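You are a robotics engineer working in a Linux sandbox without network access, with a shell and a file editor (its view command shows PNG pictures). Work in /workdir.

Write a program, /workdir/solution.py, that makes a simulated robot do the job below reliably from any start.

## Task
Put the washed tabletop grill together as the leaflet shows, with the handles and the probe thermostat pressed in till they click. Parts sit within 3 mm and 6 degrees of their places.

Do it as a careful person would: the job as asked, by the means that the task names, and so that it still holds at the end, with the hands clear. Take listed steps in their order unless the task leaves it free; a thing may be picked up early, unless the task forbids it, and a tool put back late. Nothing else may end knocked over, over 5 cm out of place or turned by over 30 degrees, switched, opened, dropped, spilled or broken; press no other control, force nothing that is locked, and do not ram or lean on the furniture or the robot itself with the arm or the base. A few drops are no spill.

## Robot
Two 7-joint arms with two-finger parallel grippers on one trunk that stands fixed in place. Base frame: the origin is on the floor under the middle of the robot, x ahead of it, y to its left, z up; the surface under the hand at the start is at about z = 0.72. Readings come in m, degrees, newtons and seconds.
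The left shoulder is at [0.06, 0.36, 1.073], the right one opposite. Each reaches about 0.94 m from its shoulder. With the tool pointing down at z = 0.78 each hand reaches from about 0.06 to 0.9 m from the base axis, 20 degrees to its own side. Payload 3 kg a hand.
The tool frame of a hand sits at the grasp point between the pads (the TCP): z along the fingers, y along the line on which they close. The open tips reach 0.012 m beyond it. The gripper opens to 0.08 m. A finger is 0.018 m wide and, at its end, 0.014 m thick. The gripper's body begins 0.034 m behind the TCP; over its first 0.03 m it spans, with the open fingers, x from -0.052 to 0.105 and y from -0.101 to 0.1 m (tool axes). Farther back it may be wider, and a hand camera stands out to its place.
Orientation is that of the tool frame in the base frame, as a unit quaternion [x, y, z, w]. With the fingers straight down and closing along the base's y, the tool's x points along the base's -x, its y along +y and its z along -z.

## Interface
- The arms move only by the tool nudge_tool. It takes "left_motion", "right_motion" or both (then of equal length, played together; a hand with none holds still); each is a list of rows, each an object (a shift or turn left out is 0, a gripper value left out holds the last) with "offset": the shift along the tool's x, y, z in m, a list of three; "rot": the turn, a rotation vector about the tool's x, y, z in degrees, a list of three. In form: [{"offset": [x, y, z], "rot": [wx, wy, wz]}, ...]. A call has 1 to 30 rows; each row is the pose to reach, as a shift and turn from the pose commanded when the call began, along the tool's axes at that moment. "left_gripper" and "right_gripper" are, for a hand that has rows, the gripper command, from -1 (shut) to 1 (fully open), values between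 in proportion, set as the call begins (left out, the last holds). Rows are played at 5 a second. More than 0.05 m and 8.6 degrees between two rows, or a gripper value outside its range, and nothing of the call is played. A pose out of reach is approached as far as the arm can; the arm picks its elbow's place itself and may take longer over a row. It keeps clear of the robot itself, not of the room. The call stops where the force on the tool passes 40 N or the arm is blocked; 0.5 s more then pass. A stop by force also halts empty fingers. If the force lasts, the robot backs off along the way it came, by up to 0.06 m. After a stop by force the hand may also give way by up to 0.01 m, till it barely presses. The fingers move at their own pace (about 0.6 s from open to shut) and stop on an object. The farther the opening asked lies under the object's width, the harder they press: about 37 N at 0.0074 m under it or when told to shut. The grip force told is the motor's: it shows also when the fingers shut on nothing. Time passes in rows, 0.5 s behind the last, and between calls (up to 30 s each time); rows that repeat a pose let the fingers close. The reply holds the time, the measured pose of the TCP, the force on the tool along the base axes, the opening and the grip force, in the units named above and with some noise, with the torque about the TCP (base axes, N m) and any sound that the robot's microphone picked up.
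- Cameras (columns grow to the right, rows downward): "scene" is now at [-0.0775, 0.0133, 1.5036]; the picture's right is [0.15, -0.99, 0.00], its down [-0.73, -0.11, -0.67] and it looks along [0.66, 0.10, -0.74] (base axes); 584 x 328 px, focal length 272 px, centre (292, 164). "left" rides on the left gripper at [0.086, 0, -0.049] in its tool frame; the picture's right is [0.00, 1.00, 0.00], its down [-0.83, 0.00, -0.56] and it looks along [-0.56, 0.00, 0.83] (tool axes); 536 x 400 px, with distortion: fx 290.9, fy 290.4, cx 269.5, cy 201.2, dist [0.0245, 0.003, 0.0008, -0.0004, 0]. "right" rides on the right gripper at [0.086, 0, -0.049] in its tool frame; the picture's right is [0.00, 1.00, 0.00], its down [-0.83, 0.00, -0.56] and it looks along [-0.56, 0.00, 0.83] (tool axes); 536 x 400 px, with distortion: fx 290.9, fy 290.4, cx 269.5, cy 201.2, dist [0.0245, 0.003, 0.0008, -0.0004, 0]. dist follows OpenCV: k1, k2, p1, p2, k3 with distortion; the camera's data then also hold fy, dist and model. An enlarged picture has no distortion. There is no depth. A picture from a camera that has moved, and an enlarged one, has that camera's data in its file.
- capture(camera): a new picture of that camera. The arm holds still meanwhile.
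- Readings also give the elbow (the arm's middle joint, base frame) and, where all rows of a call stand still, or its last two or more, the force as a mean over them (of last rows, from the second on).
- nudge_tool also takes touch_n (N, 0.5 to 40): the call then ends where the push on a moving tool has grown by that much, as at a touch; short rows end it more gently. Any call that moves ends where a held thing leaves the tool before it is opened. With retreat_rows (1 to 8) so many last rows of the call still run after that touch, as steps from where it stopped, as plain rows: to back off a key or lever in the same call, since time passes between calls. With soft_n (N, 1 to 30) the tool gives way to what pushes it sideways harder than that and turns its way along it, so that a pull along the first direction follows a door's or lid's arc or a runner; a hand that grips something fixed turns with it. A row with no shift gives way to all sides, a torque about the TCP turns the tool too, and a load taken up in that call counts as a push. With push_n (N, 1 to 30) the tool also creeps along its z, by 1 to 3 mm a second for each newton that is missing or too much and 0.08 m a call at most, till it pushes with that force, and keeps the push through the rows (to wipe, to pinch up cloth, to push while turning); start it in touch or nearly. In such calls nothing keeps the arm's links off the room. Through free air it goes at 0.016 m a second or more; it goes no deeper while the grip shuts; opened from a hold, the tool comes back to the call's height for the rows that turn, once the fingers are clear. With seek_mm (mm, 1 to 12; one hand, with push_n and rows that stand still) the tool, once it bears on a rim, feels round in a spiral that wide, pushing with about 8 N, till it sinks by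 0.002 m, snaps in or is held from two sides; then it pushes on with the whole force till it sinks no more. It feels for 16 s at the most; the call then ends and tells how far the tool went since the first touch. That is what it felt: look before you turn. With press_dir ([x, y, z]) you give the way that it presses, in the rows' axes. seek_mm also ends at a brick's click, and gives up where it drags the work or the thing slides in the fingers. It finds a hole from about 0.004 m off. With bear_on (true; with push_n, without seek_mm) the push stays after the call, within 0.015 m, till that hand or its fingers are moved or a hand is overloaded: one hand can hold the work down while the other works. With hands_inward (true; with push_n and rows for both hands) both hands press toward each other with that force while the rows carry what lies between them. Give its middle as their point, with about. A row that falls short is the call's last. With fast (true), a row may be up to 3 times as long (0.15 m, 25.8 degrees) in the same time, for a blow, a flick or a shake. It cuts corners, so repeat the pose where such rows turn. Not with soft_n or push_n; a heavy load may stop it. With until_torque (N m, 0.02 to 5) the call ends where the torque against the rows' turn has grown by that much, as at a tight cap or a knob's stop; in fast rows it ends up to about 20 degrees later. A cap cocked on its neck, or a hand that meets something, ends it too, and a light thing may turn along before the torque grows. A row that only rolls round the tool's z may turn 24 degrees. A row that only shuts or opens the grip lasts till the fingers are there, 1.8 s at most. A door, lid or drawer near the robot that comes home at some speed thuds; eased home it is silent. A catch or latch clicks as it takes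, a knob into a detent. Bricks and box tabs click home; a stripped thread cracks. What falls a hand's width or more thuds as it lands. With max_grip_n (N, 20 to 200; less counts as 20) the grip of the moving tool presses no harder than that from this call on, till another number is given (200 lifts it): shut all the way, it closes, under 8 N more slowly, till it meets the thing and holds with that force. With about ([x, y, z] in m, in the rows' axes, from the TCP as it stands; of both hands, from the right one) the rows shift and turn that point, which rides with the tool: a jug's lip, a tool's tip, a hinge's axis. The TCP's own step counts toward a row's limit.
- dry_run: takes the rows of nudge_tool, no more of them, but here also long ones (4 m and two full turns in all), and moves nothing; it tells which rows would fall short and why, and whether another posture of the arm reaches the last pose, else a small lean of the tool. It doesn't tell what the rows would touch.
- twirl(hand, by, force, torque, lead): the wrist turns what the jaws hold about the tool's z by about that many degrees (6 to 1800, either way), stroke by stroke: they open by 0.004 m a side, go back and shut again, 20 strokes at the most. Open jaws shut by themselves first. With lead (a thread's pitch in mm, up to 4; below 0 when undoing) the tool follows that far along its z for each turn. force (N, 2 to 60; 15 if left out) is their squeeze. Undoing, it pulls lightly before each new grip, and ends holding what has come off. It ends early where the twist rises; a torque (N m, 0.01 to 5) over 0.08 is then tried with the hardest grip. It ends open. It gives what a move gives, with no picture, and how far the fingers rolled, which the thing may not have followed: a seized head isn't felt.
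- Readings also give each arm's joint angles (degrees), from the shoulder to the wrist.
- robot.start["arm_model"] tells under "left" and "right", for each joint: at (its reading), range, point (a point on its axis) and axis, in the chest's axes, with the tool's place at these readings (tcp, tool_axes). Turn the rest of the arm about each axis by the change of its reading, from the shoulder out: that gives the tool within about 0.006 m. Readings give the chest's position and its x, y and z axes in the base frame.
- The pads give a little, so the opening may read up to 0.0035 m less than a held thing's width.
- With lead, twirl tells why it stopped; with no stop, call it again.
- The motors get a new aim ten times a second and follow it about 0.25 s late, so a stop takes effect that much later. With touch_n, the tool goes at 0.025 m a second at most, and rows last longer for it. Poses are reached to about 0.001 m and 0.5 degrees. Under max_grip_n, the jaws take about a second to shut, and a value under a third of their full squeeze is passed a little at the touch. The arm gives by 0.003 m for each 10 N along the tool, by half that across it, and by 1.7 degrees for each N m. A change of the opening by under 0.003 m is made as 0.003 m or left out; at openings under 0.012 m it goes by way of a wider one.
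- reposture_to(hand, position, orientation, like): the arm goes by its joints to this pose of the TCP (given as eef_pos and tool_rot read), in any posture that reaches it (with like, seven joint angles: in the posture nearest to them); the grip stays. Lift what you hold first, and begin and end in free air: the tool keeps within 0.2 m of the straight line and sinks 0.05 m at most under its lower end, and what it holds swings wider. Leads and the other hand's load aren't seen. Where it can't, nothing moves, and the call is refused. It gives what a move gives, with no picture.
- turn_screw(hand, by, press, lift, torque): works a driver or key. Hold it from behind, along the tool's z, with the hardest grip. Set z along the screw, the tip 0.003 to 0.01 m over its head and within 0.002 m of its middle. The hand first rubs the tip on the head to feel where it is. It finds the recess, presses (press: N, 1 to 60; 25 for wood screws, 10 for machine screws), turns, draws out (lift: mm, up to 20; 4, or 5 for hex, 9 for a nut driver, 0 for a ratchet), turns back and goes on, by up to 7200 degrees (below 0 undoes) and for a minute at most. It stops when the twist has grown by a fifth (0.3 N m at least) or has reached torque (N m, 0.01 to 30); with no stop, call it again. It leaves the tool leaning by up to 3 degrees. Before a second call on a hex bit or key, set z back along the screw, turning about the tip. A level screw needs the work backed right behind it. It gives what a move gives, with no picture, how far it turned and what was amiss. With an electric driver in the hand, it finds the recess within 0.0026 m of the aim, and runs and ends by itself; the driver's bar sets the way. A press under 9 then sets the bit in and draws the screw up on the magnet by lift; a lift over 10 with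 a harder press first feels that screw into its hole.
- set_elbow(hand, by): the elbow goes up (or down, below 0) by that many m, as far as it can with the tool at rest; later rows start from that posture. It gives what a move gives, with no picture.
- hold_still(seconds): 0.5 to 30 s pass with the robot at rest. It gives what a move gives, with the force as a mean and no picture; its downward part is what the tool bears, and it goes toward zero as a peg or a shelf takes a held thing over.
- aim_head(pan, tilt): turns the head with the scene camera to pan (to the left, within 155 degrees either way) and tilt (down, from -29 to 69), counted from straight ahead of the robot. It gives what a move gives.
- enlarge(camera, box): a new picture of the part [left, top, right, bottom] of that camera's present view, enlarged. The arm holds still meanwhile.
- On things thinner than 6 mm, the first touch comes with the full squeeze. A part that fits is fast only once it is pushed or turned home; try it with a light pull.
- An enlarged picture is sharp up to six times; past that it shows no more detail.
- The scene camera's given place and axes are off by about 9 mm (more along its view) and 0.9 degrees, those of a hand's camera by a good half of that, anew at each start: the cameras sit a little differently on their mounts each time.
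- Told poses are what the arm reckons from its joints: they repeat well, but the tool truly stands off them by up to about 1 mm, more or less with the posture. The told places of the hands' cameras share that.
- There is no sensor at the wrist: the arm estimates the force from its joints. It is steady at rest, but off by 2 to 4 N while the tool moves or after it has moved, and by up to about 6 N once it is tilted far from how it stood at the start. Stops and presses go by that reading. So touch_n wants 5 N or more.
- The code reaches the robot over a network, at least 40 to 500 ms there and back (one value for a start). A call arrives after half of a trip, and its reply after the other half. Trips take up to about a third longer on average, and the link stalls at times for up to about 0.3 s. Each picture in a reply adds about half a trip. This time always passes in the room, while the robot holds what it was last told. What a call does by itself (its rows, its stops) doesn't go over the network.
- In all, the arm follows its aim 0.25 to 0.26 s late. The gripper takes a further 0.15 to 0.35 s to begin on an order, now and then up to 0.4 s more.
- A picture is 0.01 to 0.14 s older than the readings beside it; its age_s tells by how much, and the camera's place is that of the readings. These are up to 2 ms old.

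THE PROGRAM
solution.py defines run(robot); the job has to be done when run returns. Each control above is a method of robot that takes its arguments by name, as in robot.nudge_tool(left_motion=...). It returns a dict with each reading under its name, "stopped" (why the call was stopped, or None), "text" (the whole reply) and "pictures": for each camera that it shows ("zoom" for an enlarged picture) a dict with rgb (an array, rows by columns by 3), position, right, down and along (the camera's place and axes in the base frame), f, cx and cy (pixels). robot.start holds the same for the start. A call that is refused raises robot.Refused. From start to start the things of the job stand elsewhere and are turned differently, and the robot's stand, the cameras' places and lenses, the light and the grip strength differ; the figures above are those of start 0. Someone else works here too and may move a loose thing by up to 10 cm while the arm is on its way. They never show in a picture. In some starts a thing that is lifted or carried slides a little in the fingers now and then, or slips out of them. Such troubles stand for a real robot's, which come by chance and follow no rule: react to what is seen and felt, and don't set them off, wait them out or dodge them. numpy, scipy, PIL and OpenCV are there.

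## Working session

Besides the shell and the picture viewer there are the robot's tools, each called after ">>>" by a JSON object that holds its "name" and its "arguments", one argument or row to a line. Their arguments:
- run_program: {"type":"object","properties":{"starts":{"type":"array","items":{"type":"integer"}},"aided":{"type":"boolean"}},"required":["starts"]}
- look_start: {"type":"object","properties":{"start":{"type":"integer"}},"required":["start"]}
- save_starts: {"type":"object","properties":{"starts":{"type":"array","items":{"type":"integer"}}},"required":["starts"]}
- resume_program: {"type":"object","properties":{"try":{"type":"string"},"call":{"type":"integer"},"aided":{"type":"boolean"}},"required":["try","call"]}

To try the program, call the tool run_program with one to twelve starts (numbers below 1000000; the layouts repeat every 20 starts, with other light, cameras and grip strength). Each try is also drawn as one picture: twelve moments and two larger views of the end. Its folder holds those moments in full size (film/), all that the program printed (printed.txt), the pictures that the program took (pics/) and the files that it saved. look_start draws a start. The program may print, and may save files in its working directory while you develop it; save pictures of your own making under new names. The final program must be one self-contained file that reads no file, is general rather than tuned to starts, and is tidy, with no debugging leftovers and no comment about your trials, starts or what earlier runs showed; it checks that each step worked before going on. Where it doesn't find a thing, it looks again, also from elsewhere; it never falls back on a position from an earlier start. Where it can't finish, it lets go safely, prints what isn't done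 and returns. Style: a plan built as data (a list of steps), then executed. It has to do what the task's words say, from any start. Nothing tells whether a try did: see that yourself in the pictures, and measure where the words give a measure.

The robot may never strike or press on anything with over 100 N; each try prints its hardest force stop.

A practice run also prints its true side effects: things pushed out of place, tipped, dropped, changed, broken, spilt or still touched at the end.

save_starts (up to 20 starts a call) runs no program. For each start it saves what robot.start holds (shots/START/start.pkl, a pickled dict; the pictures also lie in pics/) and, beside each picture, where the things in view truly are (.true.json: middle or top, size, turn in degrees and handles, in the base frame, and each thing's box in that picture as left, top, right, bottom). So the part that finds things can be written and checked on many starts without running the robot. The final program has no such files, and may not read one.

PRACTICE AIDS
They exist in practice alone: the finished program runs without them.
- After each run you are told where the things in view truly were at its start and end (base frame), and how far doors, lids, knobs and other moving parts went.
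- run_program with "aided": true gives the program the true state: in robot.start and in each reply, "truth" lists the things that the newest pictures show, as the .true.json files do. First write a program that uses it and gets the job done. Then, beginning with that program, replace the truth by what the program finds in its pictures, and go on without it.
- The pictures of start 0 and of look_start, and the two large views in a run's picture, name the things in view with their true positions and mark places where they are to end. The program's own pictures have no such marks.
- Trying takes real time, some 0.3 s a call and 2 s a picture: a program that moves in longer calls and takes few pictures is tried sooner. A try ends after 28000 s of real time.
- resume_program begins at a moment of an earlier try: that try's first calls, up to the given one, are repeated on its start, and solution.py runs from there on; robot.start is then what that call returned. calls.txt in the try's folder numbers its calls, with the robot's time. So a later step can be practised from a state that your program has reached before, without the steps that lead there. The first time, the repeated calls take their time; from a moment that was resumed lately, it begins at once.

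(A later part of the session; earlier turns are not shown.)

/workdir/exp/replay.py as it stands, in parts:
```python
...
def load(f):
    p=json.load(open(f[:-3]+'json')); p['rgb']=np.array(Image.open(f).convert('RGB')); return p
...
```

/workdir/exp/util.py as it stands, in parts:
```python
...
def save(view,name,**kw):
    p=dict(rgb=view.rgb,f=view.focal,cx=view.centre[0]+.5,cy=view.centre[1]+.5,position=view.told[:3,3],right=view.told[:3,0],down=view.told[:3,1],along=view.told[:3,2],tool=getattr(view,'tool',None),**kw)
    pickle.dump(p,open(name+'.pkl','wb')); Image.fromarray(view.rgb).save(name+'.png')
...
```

>>> {"name": "run_program", "arguments": {
  "starts": [220,221,222,223,224,225,226,227,228,229,232,236],
  "aided": false
}}

```text
start 220: the program ran to its end; ended at 1012 s after 518 calls; force stops 0; side effects: none; picture: runs/037_start220/film.png
truly, at the start (base frame, m): grill housing middle [0.615, 0.265, 0.751], turned -90.0 degrees; cooking plate middle [0.516, 0.624, 0.739], turned -91.0 degrees; heat reflector middle [0.695, 0.62, 0.735], turned -91.0 degrees; insulator middle [0.482, 0.105, 0.733], turned -153.0 degrees; insulator middle [0.6, 0.007, 0.739], turned -90.0 degrees; insulator middle [0.6, -0.036, 0.739], turned -90.0 degrees; insulator middle [0.6, -0.079, 0.739], turned -90.0 degrees; heating element middle [0.736, -0.036, 0.737], turned -90.0 degrees; grease chute middle [0.6, -0.128, 0.739], turned -90.0 degrees; grease cup middle [0.504, -0.075, 0.739], turned -90.0 degrees; bun warmer middle [0.685, -0.242, 0.733], turned 174.0 degrees; long splash guard middle [0.802, 0.269, 0.759], turned -96.0 degrees; sloped splash guard middle [0.777, 0.272, 0.759], turned -96.0 degrees; sloped splash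 guard middle [0.752, 0.274, 0.759], turned -96.0 degrees; carrying handle middle [0.655, 0.018, 0.751], turned 0.0 degrees; carrying handle middle [0.655, -0.092, 0.751], turned 0.0 degrees
truly, at the end (base frame, m): grill housing middle [0.615, 0.265, 0.751], turned -90.0 degrees; cooking plate middle [0.616, 0.265, 0.79], turned -90.0 degrees; heat reflector middle [0.616, 0.264, 0.767], turned -90.0 degrees; insulator middle [0.56, 0.359, 0.773], turned -80.0 degrees; insulator middle [0.67, 0.359, 0.773], turned -19.0 degrees; insulator middle [0.67, 0.169, 0.773], turned 71.0 degrees; insulator middle [0.561, 0.17, 0.773], turned 169.0 degrees; heating element middle [0.615, 0.264, 0.771], turned -90.0 degrees; grease chute middle [0.527, 0.265, 0.771], turned -90.0 degrees; grease cup middle [0.542, 0.264, 0.743], turned -90.0 degrees; bun warmer middle [0.659, 0.265, 0.826], turned 90.0 degrees; long splash guard middle [0.706, 0.265, 0.799], turned -90.0 degrees; sloped splash guard middle [0.62, 0.392, 0.799], turned 0.0 degrees; sloped splash guard middle [0.621, 0.137, 0.799], turned 0.0 degrees; carrying handle middle [0.615, 0.418, 0.782], turned 90.0 degrees; carrying handle middle [0.615, 0.112, 0.782], turned -90.0 degrees

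start 221: the program ran to its end; ended at 890 s after 521 calls; force stops 0; side effects: none; picture: runs/037_start221/film.png
truly, at the start (base frame, m): grill housing middle [0.615, 0.165, 0.751], turned -90.0 degrees; cooking plate middle [0.528, 0.498, 0.739], turned -85.0 degrees; heat reflector middle [0.706, 0.515, 0.735], turned -85.0 degrees; insulator middle [0.634, -0.043, 0.739], turned 171.0 degrees; insulator middle [0.614, -0.094, 0.739], turned -85.0 degrees; insulator middle [0.628, -0.151, 0.739], turned -52.0 degrees; insulator middle [0.621, -0.179, 0.739], turned -85.0 degrees; heating element middle [0.753, -0.125, 0.737], turned -85.0 degrees; grease chute middle [0.625, -0.228, 0.739], turned -85.0 degrees; grease cup middle [0.547, -0.171, 0.739], turned -172.0 degrees; bun warmer middle [0.645, -0.281, 0.736], turned 5.0 degrees; long splash guard middle [0.792, 0.138, 0.759], turned -91.0 degrees; sloped splash guard middle [0.767, 0.138, 0.759], turned -91.0 degrees; sloped splash guard middle [0.742, 0.139, 0.759], turned -91.0 degrees; carrying handle middle [0.668, -0.078, 0.751], turned 5.0 degrees; carrying handle middle [0.677, -0.188, 0.751], turned 5.0 degrees
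truly, at the end (base frame, m): grill housing middle [0.615, 0.165, 0.751], turned -90.0 degrees; cooking plate middle [0.616, 0.165, 0.79], turned -90.0 degrees; heat reflector middle [0.616, 0.165, 0.767], turned -90.0 degrees; heating element middle [0.616, 0.164, 0.771], turned -90.0 degrees; grease chute middle [0.526, 0.165, 0.771], turned -91.0 degrees; grease cup middle [0.542, 0.165, 0.743], turned -90.0 degrees; bun warmer middle [0.659, 0.165, 0.826], turned -91.0 degrees; long splash guard middle [0.706, 0.166, 0.799], turned -90.0 degrees; sloped splash guard middle [0.62, 0.292, 0.799], turned 0.0 degrees; sloped splash guard middle [0.622, 0.037, 0.799], turned 0.0 degrees; carrying handle middle [0.615, 0.318, 0.782], turned -90.0 degrees; carrying handle middle [0.615, 0.012, 0.782], turned -90.0 degrees; probe thermostat middle [0.498, 0.077, 0.748], turned -90.0 degrees; plate drying board middle [0.611, 0.506, 0.723], turned -85.0 degrees

start 222: the program ran to its end; ended at 1007 s after 570 calls; force stops 0; side effects: none; picture: runs/037_start222/film.png
truly, at the start (base frame, m): grill housing middle [0.665, 0.265, 0.751], turned -90.0 degrees; cooking plate middle [0.589, 0.616, 0.739], turned -84.0 degrees; heat reflector middle [0.767, 0.634, 0.735], turned -84.0 degrees; insulator middle [0.65, 0.05, 0.739], turned -90.0 degrees; insulator middle [0.65, 0.007, 0.739], turned -90.0 degrees; insulator middle [0.594, 0.088, 0.728], turned 3.0 degrees; insulator middle [0.65, -0.079, 0.739], turned -90.0 degrees; heating element middle [0.813, -0.053, 0.737], turned 74.0 degrees; grease chute middle [0.65, -0.128, 0.739], turned -90.0 degrees; grease cup middle [0.555, -0.075, 0.739], turned -90.0 degrees; bun warmer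 middle [0.68, -0.228, 0.733], turned 173.0 degrees; long splash guard middle [0.855, 0.24, 0.759], turned -96.0 degrees; sloped splash guard middle [0.83, 0.243, 0.759], turned -96.0 degrees; sloped splash guard middle [0.805, 0.245, 0.759], turned -96.0 degrees; carrying handle middle [0.705, 0.018, 0.751], turned 0.0 degrees; carrying handle middle [0.705, -0.092, 0.751], turned 0.0 degrees
truly, at the end (base frame, m): grill housing middle [0.665, 0.265, 0.751], turned -90.0 degrees; cooking plate middle [0.664, 0.266, 0.79], turned -90.0 degrees; heat reflector middle [0.664, 0.265, 0.767], turned -90.0 degrees; insulator middle [0.719, 0.17, 0.773], turned 109.0 degrees; insulator middle [0.719, 0.36, 0.773], turned -77.0 degrees; insulator middle [0.61, 0.17, 0.773], turned -69.0 degrees; insulator middle [0.61, 0.36, 0.773], turned 98.0 degrees; heating element middle [0.666, 0.264, 0.771], turned -90.0 degrees; grease chute middle [0.575, 0.266, 0.771], turned -90.0 degrees; grease cup middle [0.592, 0.264, 0.743], turned -90.0 degrees; bun warmer middle [0.708, 0.265, 0.826], turned 90.0 degrees; long splash guard middle [0.755, 0.265, 0.799], turned -90.0 degrees; sloped splash guard middle [0.67, 0.392, 0.799], turned 0.0 degrees; sloped splash guard middle [0.669, 0.137, 0.799], turned 0.0 degrees; carrying handle middle [0.664, 0.418, 0.782], turned 90.0 degrees; carrying handle middle [0.665, 0.112, 0.782], turned 91.0 degrees

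start 223: the program ran to its end; ended at 955 s after 523 calls; force stops 0; side effects: none; picture: runs/037_start223/film.png
truly, at the start (base frame, m): grill housing middle [0.615, 0.115, 0.751], turned -90.0 degrees; cooking plate middle [0.519, 0.454, 0.739], turned -84.0 degrees; heat reflector middle [0.705, 0.498, 0.735], turned 84.0 degrees; insulator middle [0.695, -0.191, 0.739], turned -42.0 degrees; insulator middle [0.553, -0.222, 0.739], turned -91.0 degrees; insulator middle [0.614, -0.104, 0.739], turned 158.0 degrees; insulator middle [0.6, -0.229, 0.739], turned -90.0 degrees; heating element middle [0.791, -0.18, 0.734], turned -96.0 degrees; grease chute middle [0.6, -0.278, 0.739], turned -90.0 degrees; grease cup middle [0.481, -0.237, 0.739], turned -5.0 degrees; bun warmer middle [0.587, -0.401, 0.733], turned -19.0 degrees; long splash guard middle [0.807, 0.081, 0.759], turned -94.0 degrees; sloped splash guard middle [0.782, 0.083, 0.759], turned -94.0 degrees; sloped splash guard middle [0.757, 0.084, 0.759], turned -94.0 degrees; carrying handle middle [0.655, -0.132, 0.751], turned 0.0 degrees; carrying handle middle [0.655, -0.242, 0.751], turned 0.0 degrees
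truly, at the end (base frame, m): grill housing middle [0.615, 0.115, 0.751], turned -90.0 degrees; cooking plate middle [0.616, 0.114, 0.79], turned -90.0 degrees; heat reflector middle [0.616, 0.114, 0.767], turned -90.0 degrees; insulator middle [0.56, 0.02, 0.773], turned 134.0 degrees; insulator middle [0.56, 0.209, 0.773], turned 130.0 degrees; insulator middle [0.67, 0.21, 0.773], turned 156.0 degrees; insulator middle [0.67, 0.02, 0.773], turned 101.0 degrees; heating element middle [0.615, 0.115, 0.771], turned -90.0 degrees; grease chute middle [0.526, 0.115, 0.771], turned -89.0 degrees; grease cup middle [0.542, 0.115, 0.743], turned -90.0 degrees; bun warmer middle [0.657, 0.116, 0.826], turned -90.0 degrees; long splash guard middle [0.706, 0.115, 0.799], turned -90.0 degrees; sloped splash guard middle [0.621, 0.242, 0.799], turned 0.0 degrees; sloped splash guard middle [0.62, -0.013, 0.799], turned 0.0 degrees; carrying handle middle [0.615, 0.268, 0.782], turned 90.0 degrees; carrying handle middle [0.616, -0.038, 0.782], turned 90.0 degrees

start 224: the program ran to its end; ended at 1408 s after 659 calls; force stops 0; side effects: none; picture: runs/037_start224/film.png
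truly, at the start (base frame, m): grill housing middle [0.565, 0.115, 0.751], turned -90.0 degrees; cooking plate middle [0.495, 0.505, 0.739], turned -108.0 degrees; heat reflector middle [0.665, 0.449, 0.735], turned -108.0 degrees; insulator middle [0.545, -0.111, 0.739], turned -87.0 degrees; insulator middle [0.643, -0.066, 0.728], turned -10.0 degrees; insulator middle [0.55, -0.197, 0.739], turned -87.0 degrees; insulator middle [0.552, -0.24, 0.739], turned -87.0 degrees; heating element middle [0.685, -0.189, 0.737], turned -87.0 degrees; grease chute middle [0.555, -0.289, 0.739], turned -87.0 degrees; grease cup middle [0.433, -0.249, 0.739], turned 15.0 degrees; bun warmer middle [0.573, -0.342, 0.736], turned 3.0 degrees; long splash guard middle [0.766, 0.077, 0.759], turned -91.0 degrees; sloped splash guard middle [0.741, 0.078, 0.759], turned -91.0 degrees; sloped splash guard middle [0.716, 0.078, 0.759], turned -91.0 degrees; carrying handle middle [0.602, -0.14, 0.751], turned 3.0 degrees; carrying handle middle [0.608, -0.25, 0.751], turned 3.0 degrees
truly, at the end (base frame, m): grill housing middle [0.566, 0.115, 0.751], turned -90.0 degrees; cooking plate middle [0.564, 0.114, 0.79], turned -90.0 degrees; heat reflector middle [0.566, 0.114, 0.767], turned -89.0 degrees; insulator middle [0.511, 0.019, 0.773], turned 8.0 degrees; heating element middle [0.566, 0.114, 0.771], turned -89.0 degrees; grease chute middle [0.477, 0.115, 0.771], turned -89.0 degrees; grease cup middle [0.492, 0.115, 0.743], turned -90.0 degrees; bun warmer middle [0.609, 0.116, 0.826], turned 90.0 degrees; long splash guard middle [0.657, 0.114, 0.799], turned -90.0 degrees; sloped splash guard middle [0.57, 0.242, 0.799], turned 0.0 degrees; sloped splash guard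 middle [0.572, -0.013, 0.799], turned 0.0 degrees; carrying handle middle [0.565, 0.268, 0.782], turned 90.0 degrees; carrying handle middle [0.566, -0.038, 0.782], turned 90.0 degrees; probe thermostat middle [0.449, 0.026, 0.748], turned -90.0 degrees; plate drying board middle [0.573, 0.479, 0.723], turned -108.0 degrees; fittings drying board middle [0.567, -0.23, 0.729], turned -87.0 degrees

start 225: the program ran to its end; ended at 968 s after 519 calls; force stops 0; side effects: none; picture: runs/037_start225/film.png
truly, at the start (base frame, m): grill housing middle [0.515, 0.065, 0.751], turned -90.0 degrees; cooking plate middle [0.435, 0.406, 0.739], turned -86.0 degrees; heat reflector middle [0.649, 0.468, 0.735], turned -86.0 degrees; insulator middle [0.512, -0.194, 0.739], turned -172.0 degrees; insulator middle [0.5, -0.236, 0.739], turned -90.0 degrees; insulator middle [0.5, -0.279, 0.739], turned -90.0 degrees; heating element middle [0.68, -0.376, 0.734], turned 92.0 degrees; grease chute middle [0.513, -0.323, 0.739], turned 85.0 degrees; grease cup middle [0.406, -0.282, 0.739], turned -130.0 degrees; bun warmer middle [0.47, -0.439, 0.733], turned 18.0 degrees; long splash guard middle [0.698, 0.068, 0.759], turned -89.0 degrees; sloped splash guard middle [0.673, 0.067, 0.759], turned -89.0 degrees; sloped splash guard middle [0.648, 0.066, 0.759], turned -89.0 degrees; carrying handle middle [0.555, -0.182, 0.751], turned 0.0 degrees; carrying handle middle [0.555, -0.292, 0.751], turned 0.0 degrees; probe thermostat middle [0.407, -0.17, 0.743], turned -90.0 degrees
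truly, at the end (base frame, m): grill housing middle [0.515, 0.065, 0.751], turned -90.0 degrees; cooking plate middle [0.517, 0.065, 0.79], turned -90.0 degrees; heat reflector middle [0.516, 0.064, 0.767], turned -90.0 degrees; grease chute middle [0.427, 0.066, 0.771], turned 90.0 degrees; grease cup middle [0.442, 0.064, 0.743], turned -90.0 degrees; bun warmer middle [0.558, 0.065, 0.826], turned 90.0 degrees; long splash guard middle [0.606, 0.066, 0.799], turned -90.0 degrees; sloped splash guard middle [0.52, 0.192, 0.799], turned 0.0 degrees; sloped splash guard middle [0.519, -0.063, 0.799], turned 0.0 degrees; carrying handle middle [0.515, 0.218, 0.782], turned -90.0 degrees; carrying handle middle [0.515, -0.088, 0.782], turned -90.0 degrees; probe thermostat middle [0.398, -0.023, 0.748], turned -90.0 degrees; plate drying board middle [0.518, 0.412, 0.723], turned -86.0 degrees; fittings drying board middle [0.515, -0.27, 0.729], turned -90.0 degrees

start 226: the program ran to its end; ended at 1094 s after 627 calls; force stops 0; side effects: none; picture: runs/037_start226/film.png
truly, at the start (base frame, m): grill housing middle [0.565, 0.215, 0.751], turned -90.0 degrees; cooking plate middle [0.458, 0.583, 0.739], turned -93.0 degrees; heat reflector middle [0.637, 0.575, 0.735], turned -93.0 degrees; insulator middle [0.55, 0.0, 0.739], turned -90.0 degrees; insulator middle [0.55, -0.043, 0.739], turned -90.0 degrees; insulator middle [0.476, 0.043, 0.728], turned -176.0 degrees; insulator middle [0.55, -0.129, 0.739], turned -90.0 degrees; heating element middle [0.686, -0.086, 0.737], turned -90.0 degrees; grease chute middle [0.55, -0.178, 0.739], turned -90.0 degrees; grease cup middle [0.433, -0.124, 0.739], turned 115.0 degrees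; bun warmer middle [0.574, -0.316, 0.73], turned -5.0 degrees; long splash guard middle [0.765, 0.229, 0.759], turned -91.0 degrees; sloped splash guard middle [0.74, 0.229, 0.759], turned -91.0 degrees; sloped splash guard middle [0.715, 0.23, 0.759], turned -91.0 degrees; carrying handle middle [0.605, -0.032, 0.751], turned 0.0 degrees; carrying handle middle [0.605, -0.142, 0.751], turned 0.0 degrees
truly, at the end (base frame, m): grill housing middle [0.566, 0.216, 0.751], turned -90.0 degrees; cooking plate middle [0.566, 0.214, 0.79], turned -90.0 degrees; heat reflector middle [0.567, 0.216, 0.767], turned -90.0 degrees; insulator middle [0.511, 0.311, 0.773], turned 33.0 degrees; insulator middle [0.621, 0.121, 0.773], turned -12.0 degrees; insulator middle [0.512, 0.12, 0.773], turned 70.0 degrees; heating element middle [0.567, 0.214, 0.771], turned -90.0 degrees; grease chute middle [0.478, 0.216, 0.771], turned -90.0 degrees; grease cup middle [0.493, 0.215, 0.743], turned -90.0 degrees; bun warmer middle [0.609, 0.216, 0.826], turned -90.0 degrees; long splash guard middle [0.657, 0.215, 0.799], turned 90.0 degrees; sloped splash guard middle [0.57, 0.342, 0.799], turned 0.0 degrees; sloped splash guard middle [0.571, 0.087, 0.799], turned 0.0 degrees; carrying handle middle [0.566, 0.369, 0.782], turned 90.0 degrees; carrying handle middle [0.567, 0.063, 0.782], turned -90.0 degrees; probe thermostat middle [0.45, 0.127, 0.748], turned -90.0 degrees

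start 227: the program ran to its end; ended at 1035 s after 531 calls; force stops 0; side effects: none; picture: runs/037_start227/film.png
truly, at the start (base frame, m): grill housing middle [0.565, 0.165, 0.751], turned -90.0 degrees; cooking plate middle [0.493, 0.541, 0.739], turned -92.0 degrees; heat reflector middle [0.66, 0.564, 0.735], turned -93.0 degrees; insulator middle [0.569, -0.038, 0.739], turned 21.0 degrees; insulator middle [0.538, -0.18, 0.739], turned 22.0 degrees; insulator middle [0.55, -0.136, 0.739], turned -90.0 degrees; insulator middle [0.533, -0.041, 0.739], turned 37.0 degrees; heating element middle [0.686, -0.136, 0.737], turned -90.0 degrees; grease chute middle [0.432, 0.006, 0.733], turned 68.0 degrees; grease cup middle [0.454, -0.175, 0.739], turned -90.0 degrees; bun warmer middle [0.565, -0.282, 0.736], turned 0.0 degrees; long splash guard middle [0.764, 0.161, 0.759], turned -93.0 degrees; sloped splash guard middle [0.739, 0.163, 0.759], turned -93.0 degrees; sloped splash guard middle [0.714, 0.164, 0.759], turned -93.0 degrees; carrying handle middle [0.605, -0.082, 0.751], turned 0.0 degrees; carrying handle middle [0.605, -0.192, 0.751], turned 0.0 degrees
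truly, at the end (base frame, m): grill housing middle [0.566, 0.165, 0.751], turned -90.0 degrees; cooking plate middle [0.566, 0.165, 0.79], turned -90.0 degrees; heat reflector middle [0.565, 0.166, 0.767], turned -90.0 degrees; insulator middle [0.511, 0.07, 0.773], turned -50.0 degrees; insulator middle [0.511, 0.26, 0.773], turned 92.0 degrees; heating element middle [0.567, 0.164, 0.771], turned -90.0 degrees; grease chute middle [0.477, 0.165, 0.771], turned 89.0 degrees; grease cup middle [0.493, 0.164, 0.743], turned -90.0 degrees; bun warmer middle [0.609, 0.165, 0.826], turned -90.0 degrees; long splash guard middle [0.656, 0.166, 0.799], turned -90.0 degrees; sloped splash guard middle [0.571, 0.293, 0.799], turned 0.0 degrees; sloped splash guard middle [0.572, 0.038, 0.799], turned 0.0 degrees; carrying handle middle [0.565, 0.318, 0.782], turned 90.0 degrees; carrying handle middle [0.566, 0.012, 0.782], turned -90.0 degrees; probe thermostat middle [0.449, 0.077, 0.748], turned -90.0 degrees; plate drying board middle [0.576, 0.538, 0.723], turned -92.0 degrees

start 228: the program ran to its end; ended at 1067 s after 578 calls; force stops 0; side effects: none; picture: runs/037_start228/film.png
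truly, at the start (base frame, m): grill housing middle [0.565, 0.265, 0.751], turned -90.0 degrees; cooking plate middle [0.488, 0.607, 0.739], turned -86.0 degrees; heat reflector middle [0.701, 0.61, 0.735], turned 93.0 degrees; insulator middle [0.504, 0.089, 0.728], turned 178.0 degrees; insulator middle [0.535, 0.012, 0.739], turned 86.0 degrees; insulator middle [0.55, -0.036, 0.739], turned -90.0 degrees; insulator middle [0.55, -0.079, 0.739], turned -90.0 degrees; heating element middle [0.694, -0.046, 0.737], turned 103.0 degrees; grease chute middle [0.55, -0.128, 0.739], turned -90.0 degrees; grease cup middle [0.454, -0.075, 0.739], turned -90.0 degrees; bun warmer middle [0.565, -0.182, 0.736], turned 0.0 degrees; long splash guard middle [0.755, 0.305, 0.759], turned -84.0 degrees; sloped splash guard middle [0.73, 0.302, 0.759], turned -84.0 degrees; sloped splash guard middle [0.705, 0.3, 0.759], turned -84.0 degrees; carrying handle middle [0.605, 0.018, 0.751], turned 0.0 degrees; carrying handle middle [0.605, -0.092, 0.751], turned 0.0 degrees
truly, at the end (base frame, m): grill housing middle [0.565, 0.265, 0.751], turned -90.0 degrees; cooking plate middle [0.564, 0.266, 0.79], turned -90.0 degrees; heat reflector middle [0.566, 0.265, 0.767], turned -90.0 degrees; insulator middle [0.51, 0.17, 0.773], turned 158.0 degrees; insulator middle [0.62, 0.359, 0.773], turned 173.0 degrees; heating element middle [0.565, 0.264, 0.771], turned -89.0 degrees; grease chute middle [0.475, 0.265, 0.771], turned -90.0 degrees; grease cup middle [0.492, 0.264, 0.743], turned -90.0 degrees; bun warmer middle [0.608, 0.266, 0.826], turned -89.0 degrees; long splash guard middle [0.656, 0.265, 0.799], turned -90.0 degrees; sloped splash guard middle [0.569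, 0.392, 0.799], turned 0.0 degrees; sloped splash guard middle [0.57, 0.137, 0.799], turned 0.0 degrees; carrying handle middle [0.565, 0.418, 0.782], turned 90.0 degrees; carrying handle middle [0.565, 0.112, 0.782], turned -90.0 degrees; probe thermostat middle [0.448, 0.177, 0.748], turned -90.0 degrees; plate drying board middle [0.571, 0.613, 0.723], turned -86.0 degrees

start 229: the program ran to its end; ended at 1019 s after 502 calls; force stops 0; side effects: none; picture: runs/037_start229/film.png
truly, at the start (base frame, m): grill housing middle [0.565, 0.215, 0.751], turned -90.0 degrees; cooking plate middle [0.481, 0.562, 0.739], turned -98.0 degrees; heat reflector middle [0.659, 0.538, 0.735], turned -98.0 degrees; insulator middle [0.55, 0.0, 0.739], turned -90.0 degrees; insulator middle [0.55, -0.043, 0.739], turned -90.0 degrees; insulator middle [0.531, -0.092, 0.739], turned 52.0 degrees; insulator middle [0.55, -0.129, 0.739], turned -90.0 degrees; heating element middle [0.686, -0.085, 0.737], turned -90.0 degrees; grease chute middle [0.55, -0.178, 0.739], turned -90.0 degrees; grease cup middle [0.455, -0.125, 0.739], turned -90.0 degrees; bun warmer middle [0.565, -0.232, 0.736], turned 0.0 degrees; long splash guard middle [0.758, 0.18, 0.759], turned -97.0 degrees; sloped splash guard middle [0.733, 0.183, 0.759], turned -97.0 degrees; sloped splash guard middle [0.708, 0.186, 0.759], turned -97.0 degrees; carrying handle middle [0.605, -0.032, 0.751], turned 0.0 degrees; carrying handle middle [0.605, -0.142, 0.751], turned 0.0 degrees
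truly, at the end (base frame, m): grill housing middle [0.565, 0.215, 0.751], turned -90.0 degrees; cooking plate middle [0.566, 0.214, 0.79], turned -90.0 degrees; heat reflector middle [0.566, 0.215, 0.767], turned -90.0 degrees; insulator middle [0.51, 0.12, 0.773], turned 154.0 degrees; insulator middle [0.511, 0.31, 0.773], turned 177.0 degrees; insulator middle [0.62, 0.119, 0.773], turned 7.0 degrees; heating element middle [0.564, 0.215, 0.771], turned -90.0 degrees; grease chute middle [0.475, 0.214, 0.771], turned -89.0 degrees; grease cup middle [0.491, 0.214, 0.743], turned -90.0 degrees; bun warmer middle [0.607, 0.215, 0.826], turned -90.0 degrees; long splash guard middle [0.655, 0.215, 0.799], turned -90.0 degrees; sloped splash guard middle [0.57, 0.342, 0.799], turned 0.0 degrees; sloped splash guard middle [0.569, 0.087, 0.799], turned 0.0 degrees; carrying handle middle [0.565, 0.368, 0.782], turned 90.0 degrees; carrying handle middle [0.564, 0.062, 0.782], turned 90.0 degrees; probe thermostat middle [0.448, 0.127, 0.748], turned -90.0 degrees

start 232: the program ran to its end; ended at 943 s after 528 calls; force stops 0; side effects: none; picture: runs/037_start232/film.png
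truly, at the start (base frame, m): grill housing middle [0.615, 0.115, 0.751], turned -90.0 degrees; cooking plate middle [0.531, 0.475, 0.739], turned -94.0 degrees; heat reflector middle [0.71, 0.463, 0.735], turned -94.0 degrees; insulator middle [0.592, -0.123, 0.739], turned -90.0 degrees; insulator middle [0.573, -0.07, 0.728], turned 177.0 degrees; insulator middle [0.481, -0.045, 0.733], turned -165.0 degrees; insulator middle [0.625, -0.161, 0.739], turned -11.0 degrees; heating element middle [0.754, -0.187, 0.737], turned -86.0 degrees; grease chute middle [0.625, -0.289, 0.739], turned -86.0 degrees; grease cup middle [0.526, -0.242, 0.739], turned -86.0 degrees; bun warmer middle [0.644, -0.341, 0.736], turned 4.0 degrees; long splash guard middle [0.808, 0.133, 0.759], turned -95.0 degrees; sloped splash guard middle [0.783, 0.136, 0.759], turned -95.0 degrees; sloped splash guard middle [0.758, 0.138, 0.759], turned -95.0 degrees; carrying handle middle [0.67, -0.139, 0.751], turned 4.0 degrees; carrying handle middle [0.677, -0.249, 0.751], turned 4.0 degrees
truly, at the end (base frame, m): grill housing middle [0.615, 0.115, 0.751], turned -90.0 degrees; cooking plate middle [0.615, 0.115, 0.79], turned -90.0 degrees; heat reflector middle [0.615, 0.114, 0.767], turned -90.0 degrees; insulator middle [0.67, 0.02, 0.773], turned -94.0 degrees; insulator middle [0.56, 0.019, 0.773], turned -97.0 degrees; heating element middle [0.616, 0.115, 0.771], turned -90.0 degrees; grease chute middle [0.526, 0.114, 0.771], turned -88.0 degrees; grease cup middle [0.542, 0.115, 0.743], turned -90.0 degrees; bun warmer middle [0.659, 0.115, 0.826], turned 90.0 degrees; long splash guard middle [0.706, 0.113, 0.799], turned -90.0 degrees; sloped splash guard middle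 [0.62, 0.242, 0.799], turned 0.0 degrees; sloped splash guard middle [0.622, -0.013, 0.799], turned 0.0 degrees; carrying handle middle [0.615, 0.268, 0.782], turned -90.0 degrees; carrying handle middle [0.616, -0.038, 0.782], turned -90.0 degrees; probe thermostat middle [0.499, 0.026, 0.748], turned -90.0 degrees; plate drying board middle [0.614, 0.469, 0.723], turned -94.0 degrees

start 236: the program ran to its end; ended at 955 s after 494 calls; force stops 0; side effects: none; picture: runs/037_start236/film.png
truly, at the start (base frame, m): grill housing middle [0.665, 0.165, 0.751], turned -90.0 degrees; cooking plate middle [0.582, 0.527, 0.739], turned -83.0 degrees; heat reflector middle [0.76, 0.55, 0.735], turned -83.0 degrees; insulator middle [0.669, -0.025, 0.733], turned -168.0 degrees; insulator middle [0.637, -0.108, 0.739], turned 44.0 degrees; insulator middle [0.648, -0.143, 0.739], turned -91.0 degrees; insulator middle [0.647, -0.186, 0.739], turned -91.0 degrees; heating element middle [0.784, -0.144, 0.737], turned -91.0 degrees; grease chute middle [0.647, -0.235, 0.739], turned -91.0 degrees; grease cup middle [0.538, -0.181, 0.739], turned 54.0 degrees; bun warmer middle [0.594, -0.317, 0.733], turned -179.0 degrees; long splash guard middle [0.861, 0.158, 0.759], turned -88.0 degrees; sloped splash guard middle [0.836, 0.158, 0.759], turned -88.0 degrees; sloped splash guard middle [0.811, 0.157, 0.759], turned -88.0 degrees; carrying handle middle [0.704, -0.09, 0.751], turned -1.0 degrees; carrying handle middle [0.702, -0.2, 0.751], turned -1.0 degrees
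truly, at the end (base frame, m): grill housing middle [0.667, 0.164, 0.751], turned -89.0 degrees; cooking plate middle [0.666, 0.163, 0.79], turned -89.0 degrees; heat reflector middle [0.667, 0.165, 0.767], turned -89.0 degrees; insulator middle [0.722, 0.07, 0.773], turned 154.0 degrees; heating element middle [0.666, 0.163, 0.771], turned -89.0 degrees; grease chute middle [0.577, 0.163, 0.771], turned -91.0 degrees; grease cup middle [0.593, 0.162, 0.743], turned -89.0 degrees; bun warmer middle [0.709, 0.165, 0.826], turned 90.0 degrees; long splash guard middle [0.757, 0.166, 0.799], turned -89.0 degrees; sloped splash guard middle [0.67, 0.291, 0.799], turned 1.0 degrees; sloped splash guard middle [0.673, 0.036, 0.799], turned 1.0 degrees; carrying handle middle [0.665, 0.317, 0.782], turned -89.0 degrees; carrying handle middle [0.668, 0.011, 0.782], turned -89.0 degrees; probe thermostat middle [0.551, 0.075, 0.748], turned -89.0 degrees; plate drying board middle [0.664, 0.538, 0.723], turned -83.0 degrees
```

```bash
cd /workdir; wc -c runs/037_*/printed.txt | tail -13; cmp solution.py runs/037_start220/solution.py && echo same-file; python3 - <<'E'
import glob,json,os
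from PIL import Image,ImageDraw
ds=sorted(glob.glob('runs/037_start*'))
im=Image.new('RGB',(1600,4*300))
for i,d in enumerate(ds):
    fs=sorted(glob.glob(d+'/pics/*_zoom.png'))
    sc=[f for f in fs if json.load(open(f[:-3]+'json'))['position'][2]>1.35][-1]
    p=Image.open(sc).convert('RGB').resize((533,300)); ImageDraw.Draw(p).text((3,3),d[-3:],fill='cyan'); im.paste(p,(i%3*533,i//3*300))
im.save('tmp/ends.png')
E
grep -il "place\|goal\|target" start0/pics/*.json shots/187/pics/*.json; grep -o '"name": *"sloped[^}]*}' -z shots/187/pics/000_scene.true.json | tr -d ' \n\0' | cut -c1-700; python3 -c "
import json;d=json.load(open('shots/187/pics/000_scene.true.json'));print([k for k in d]);print({k:v for k,v in d.items() if k!='things'})" | cut -c1-2500
```

```text
0 runs/037_start220/printed.txt
0 runs/037_start221/printed.txt
0 runs/037_start222/printed.txt
0 runs/037_start223/printed.txt
0 runs/037_start224/printed.txt
0 runs/037_start225/printed.txt
0 runs/037_start226/printed.txt
0 runs/037_start227/printed.txt
0 runs/037_start228/printed.txt
0 runs/037_start229/printed.txt
0 runs/037_start232/printed.txt
0 runs/037_start236/printed.txt
0 total
same-file
"name":"slopedsplashguard","centre":[0.739,0.163,0.759],"size":[0.14,0.002,0.07],"yaw":-93.0,"tilt":4,"foot_top_z":[0.724,0.794],"box":[299,122,327,133]}"name":"slopedsplashguard","centre":[0.714,0.164,0.759],"size":[0.14,0.002,0.07],"yaw":-93.0,"tilt":4,"foot_top_z":[0.724,0.794],"box":[297,125,326,136]}
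['time_s', 'things']
{'time_s': 0.0}
```

View /workdir/tmp/ends.png

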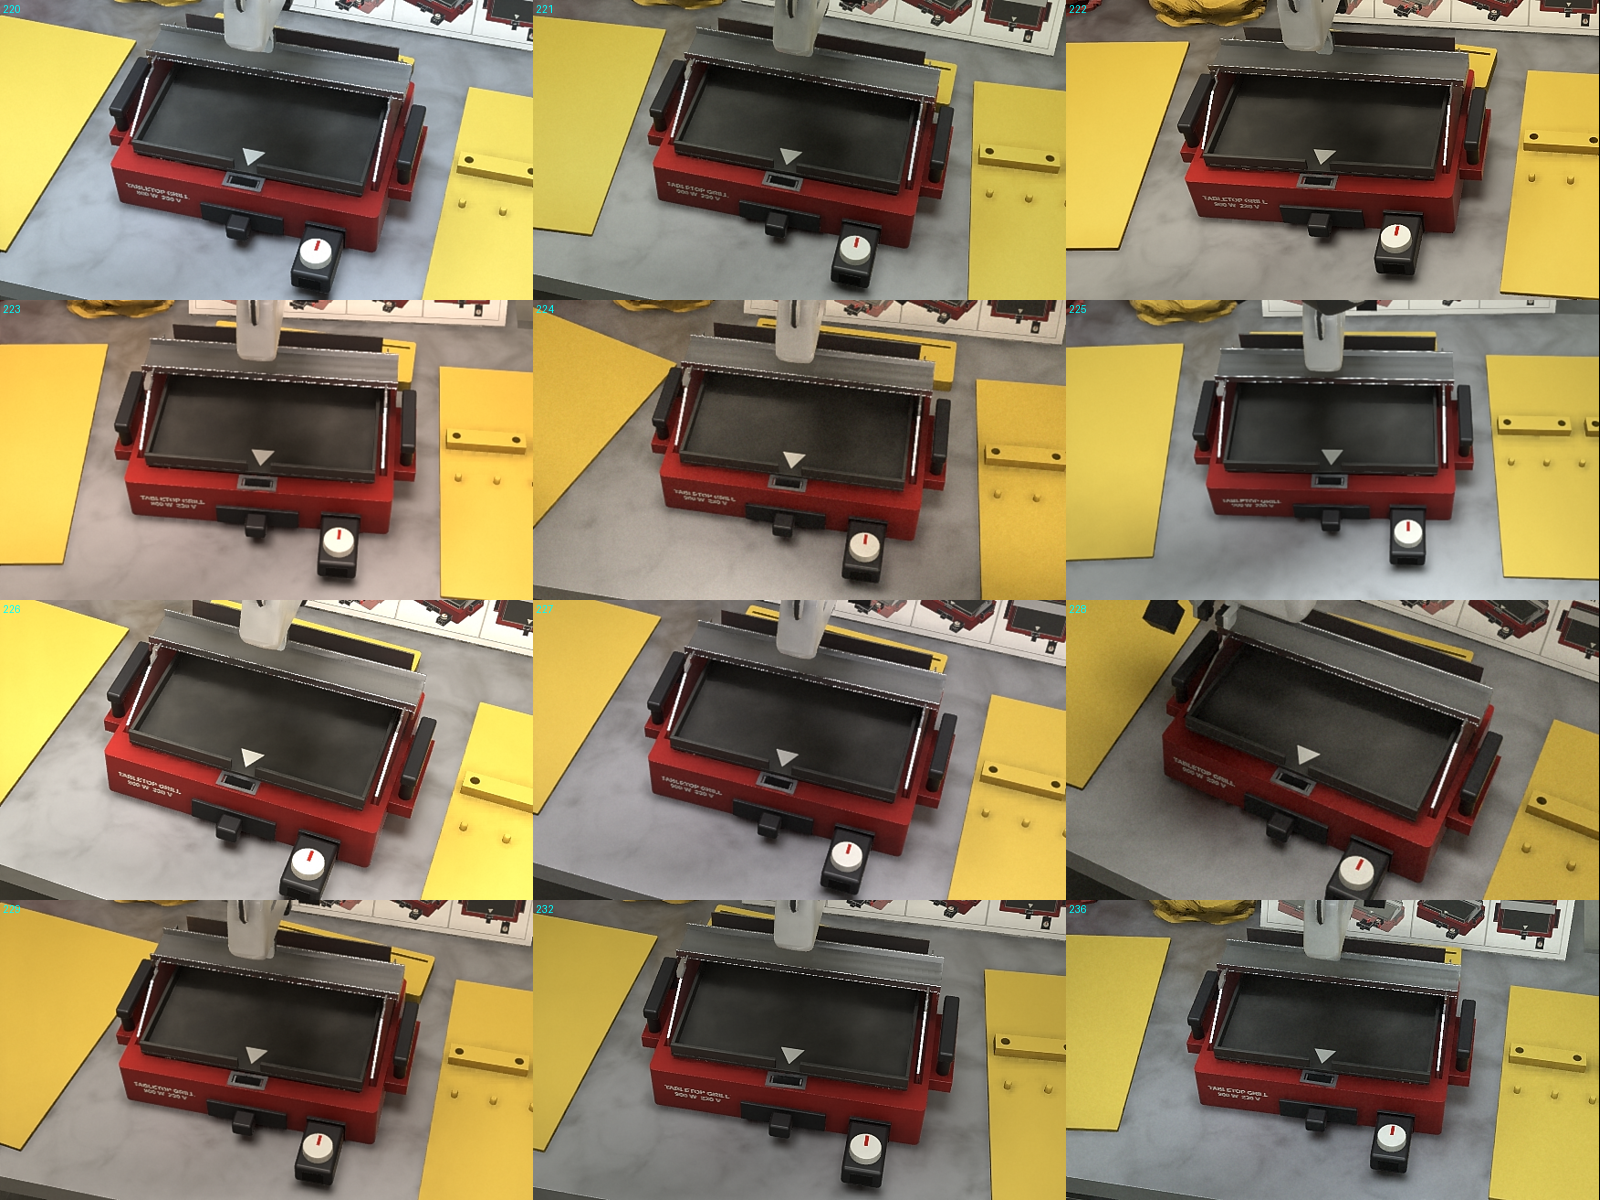

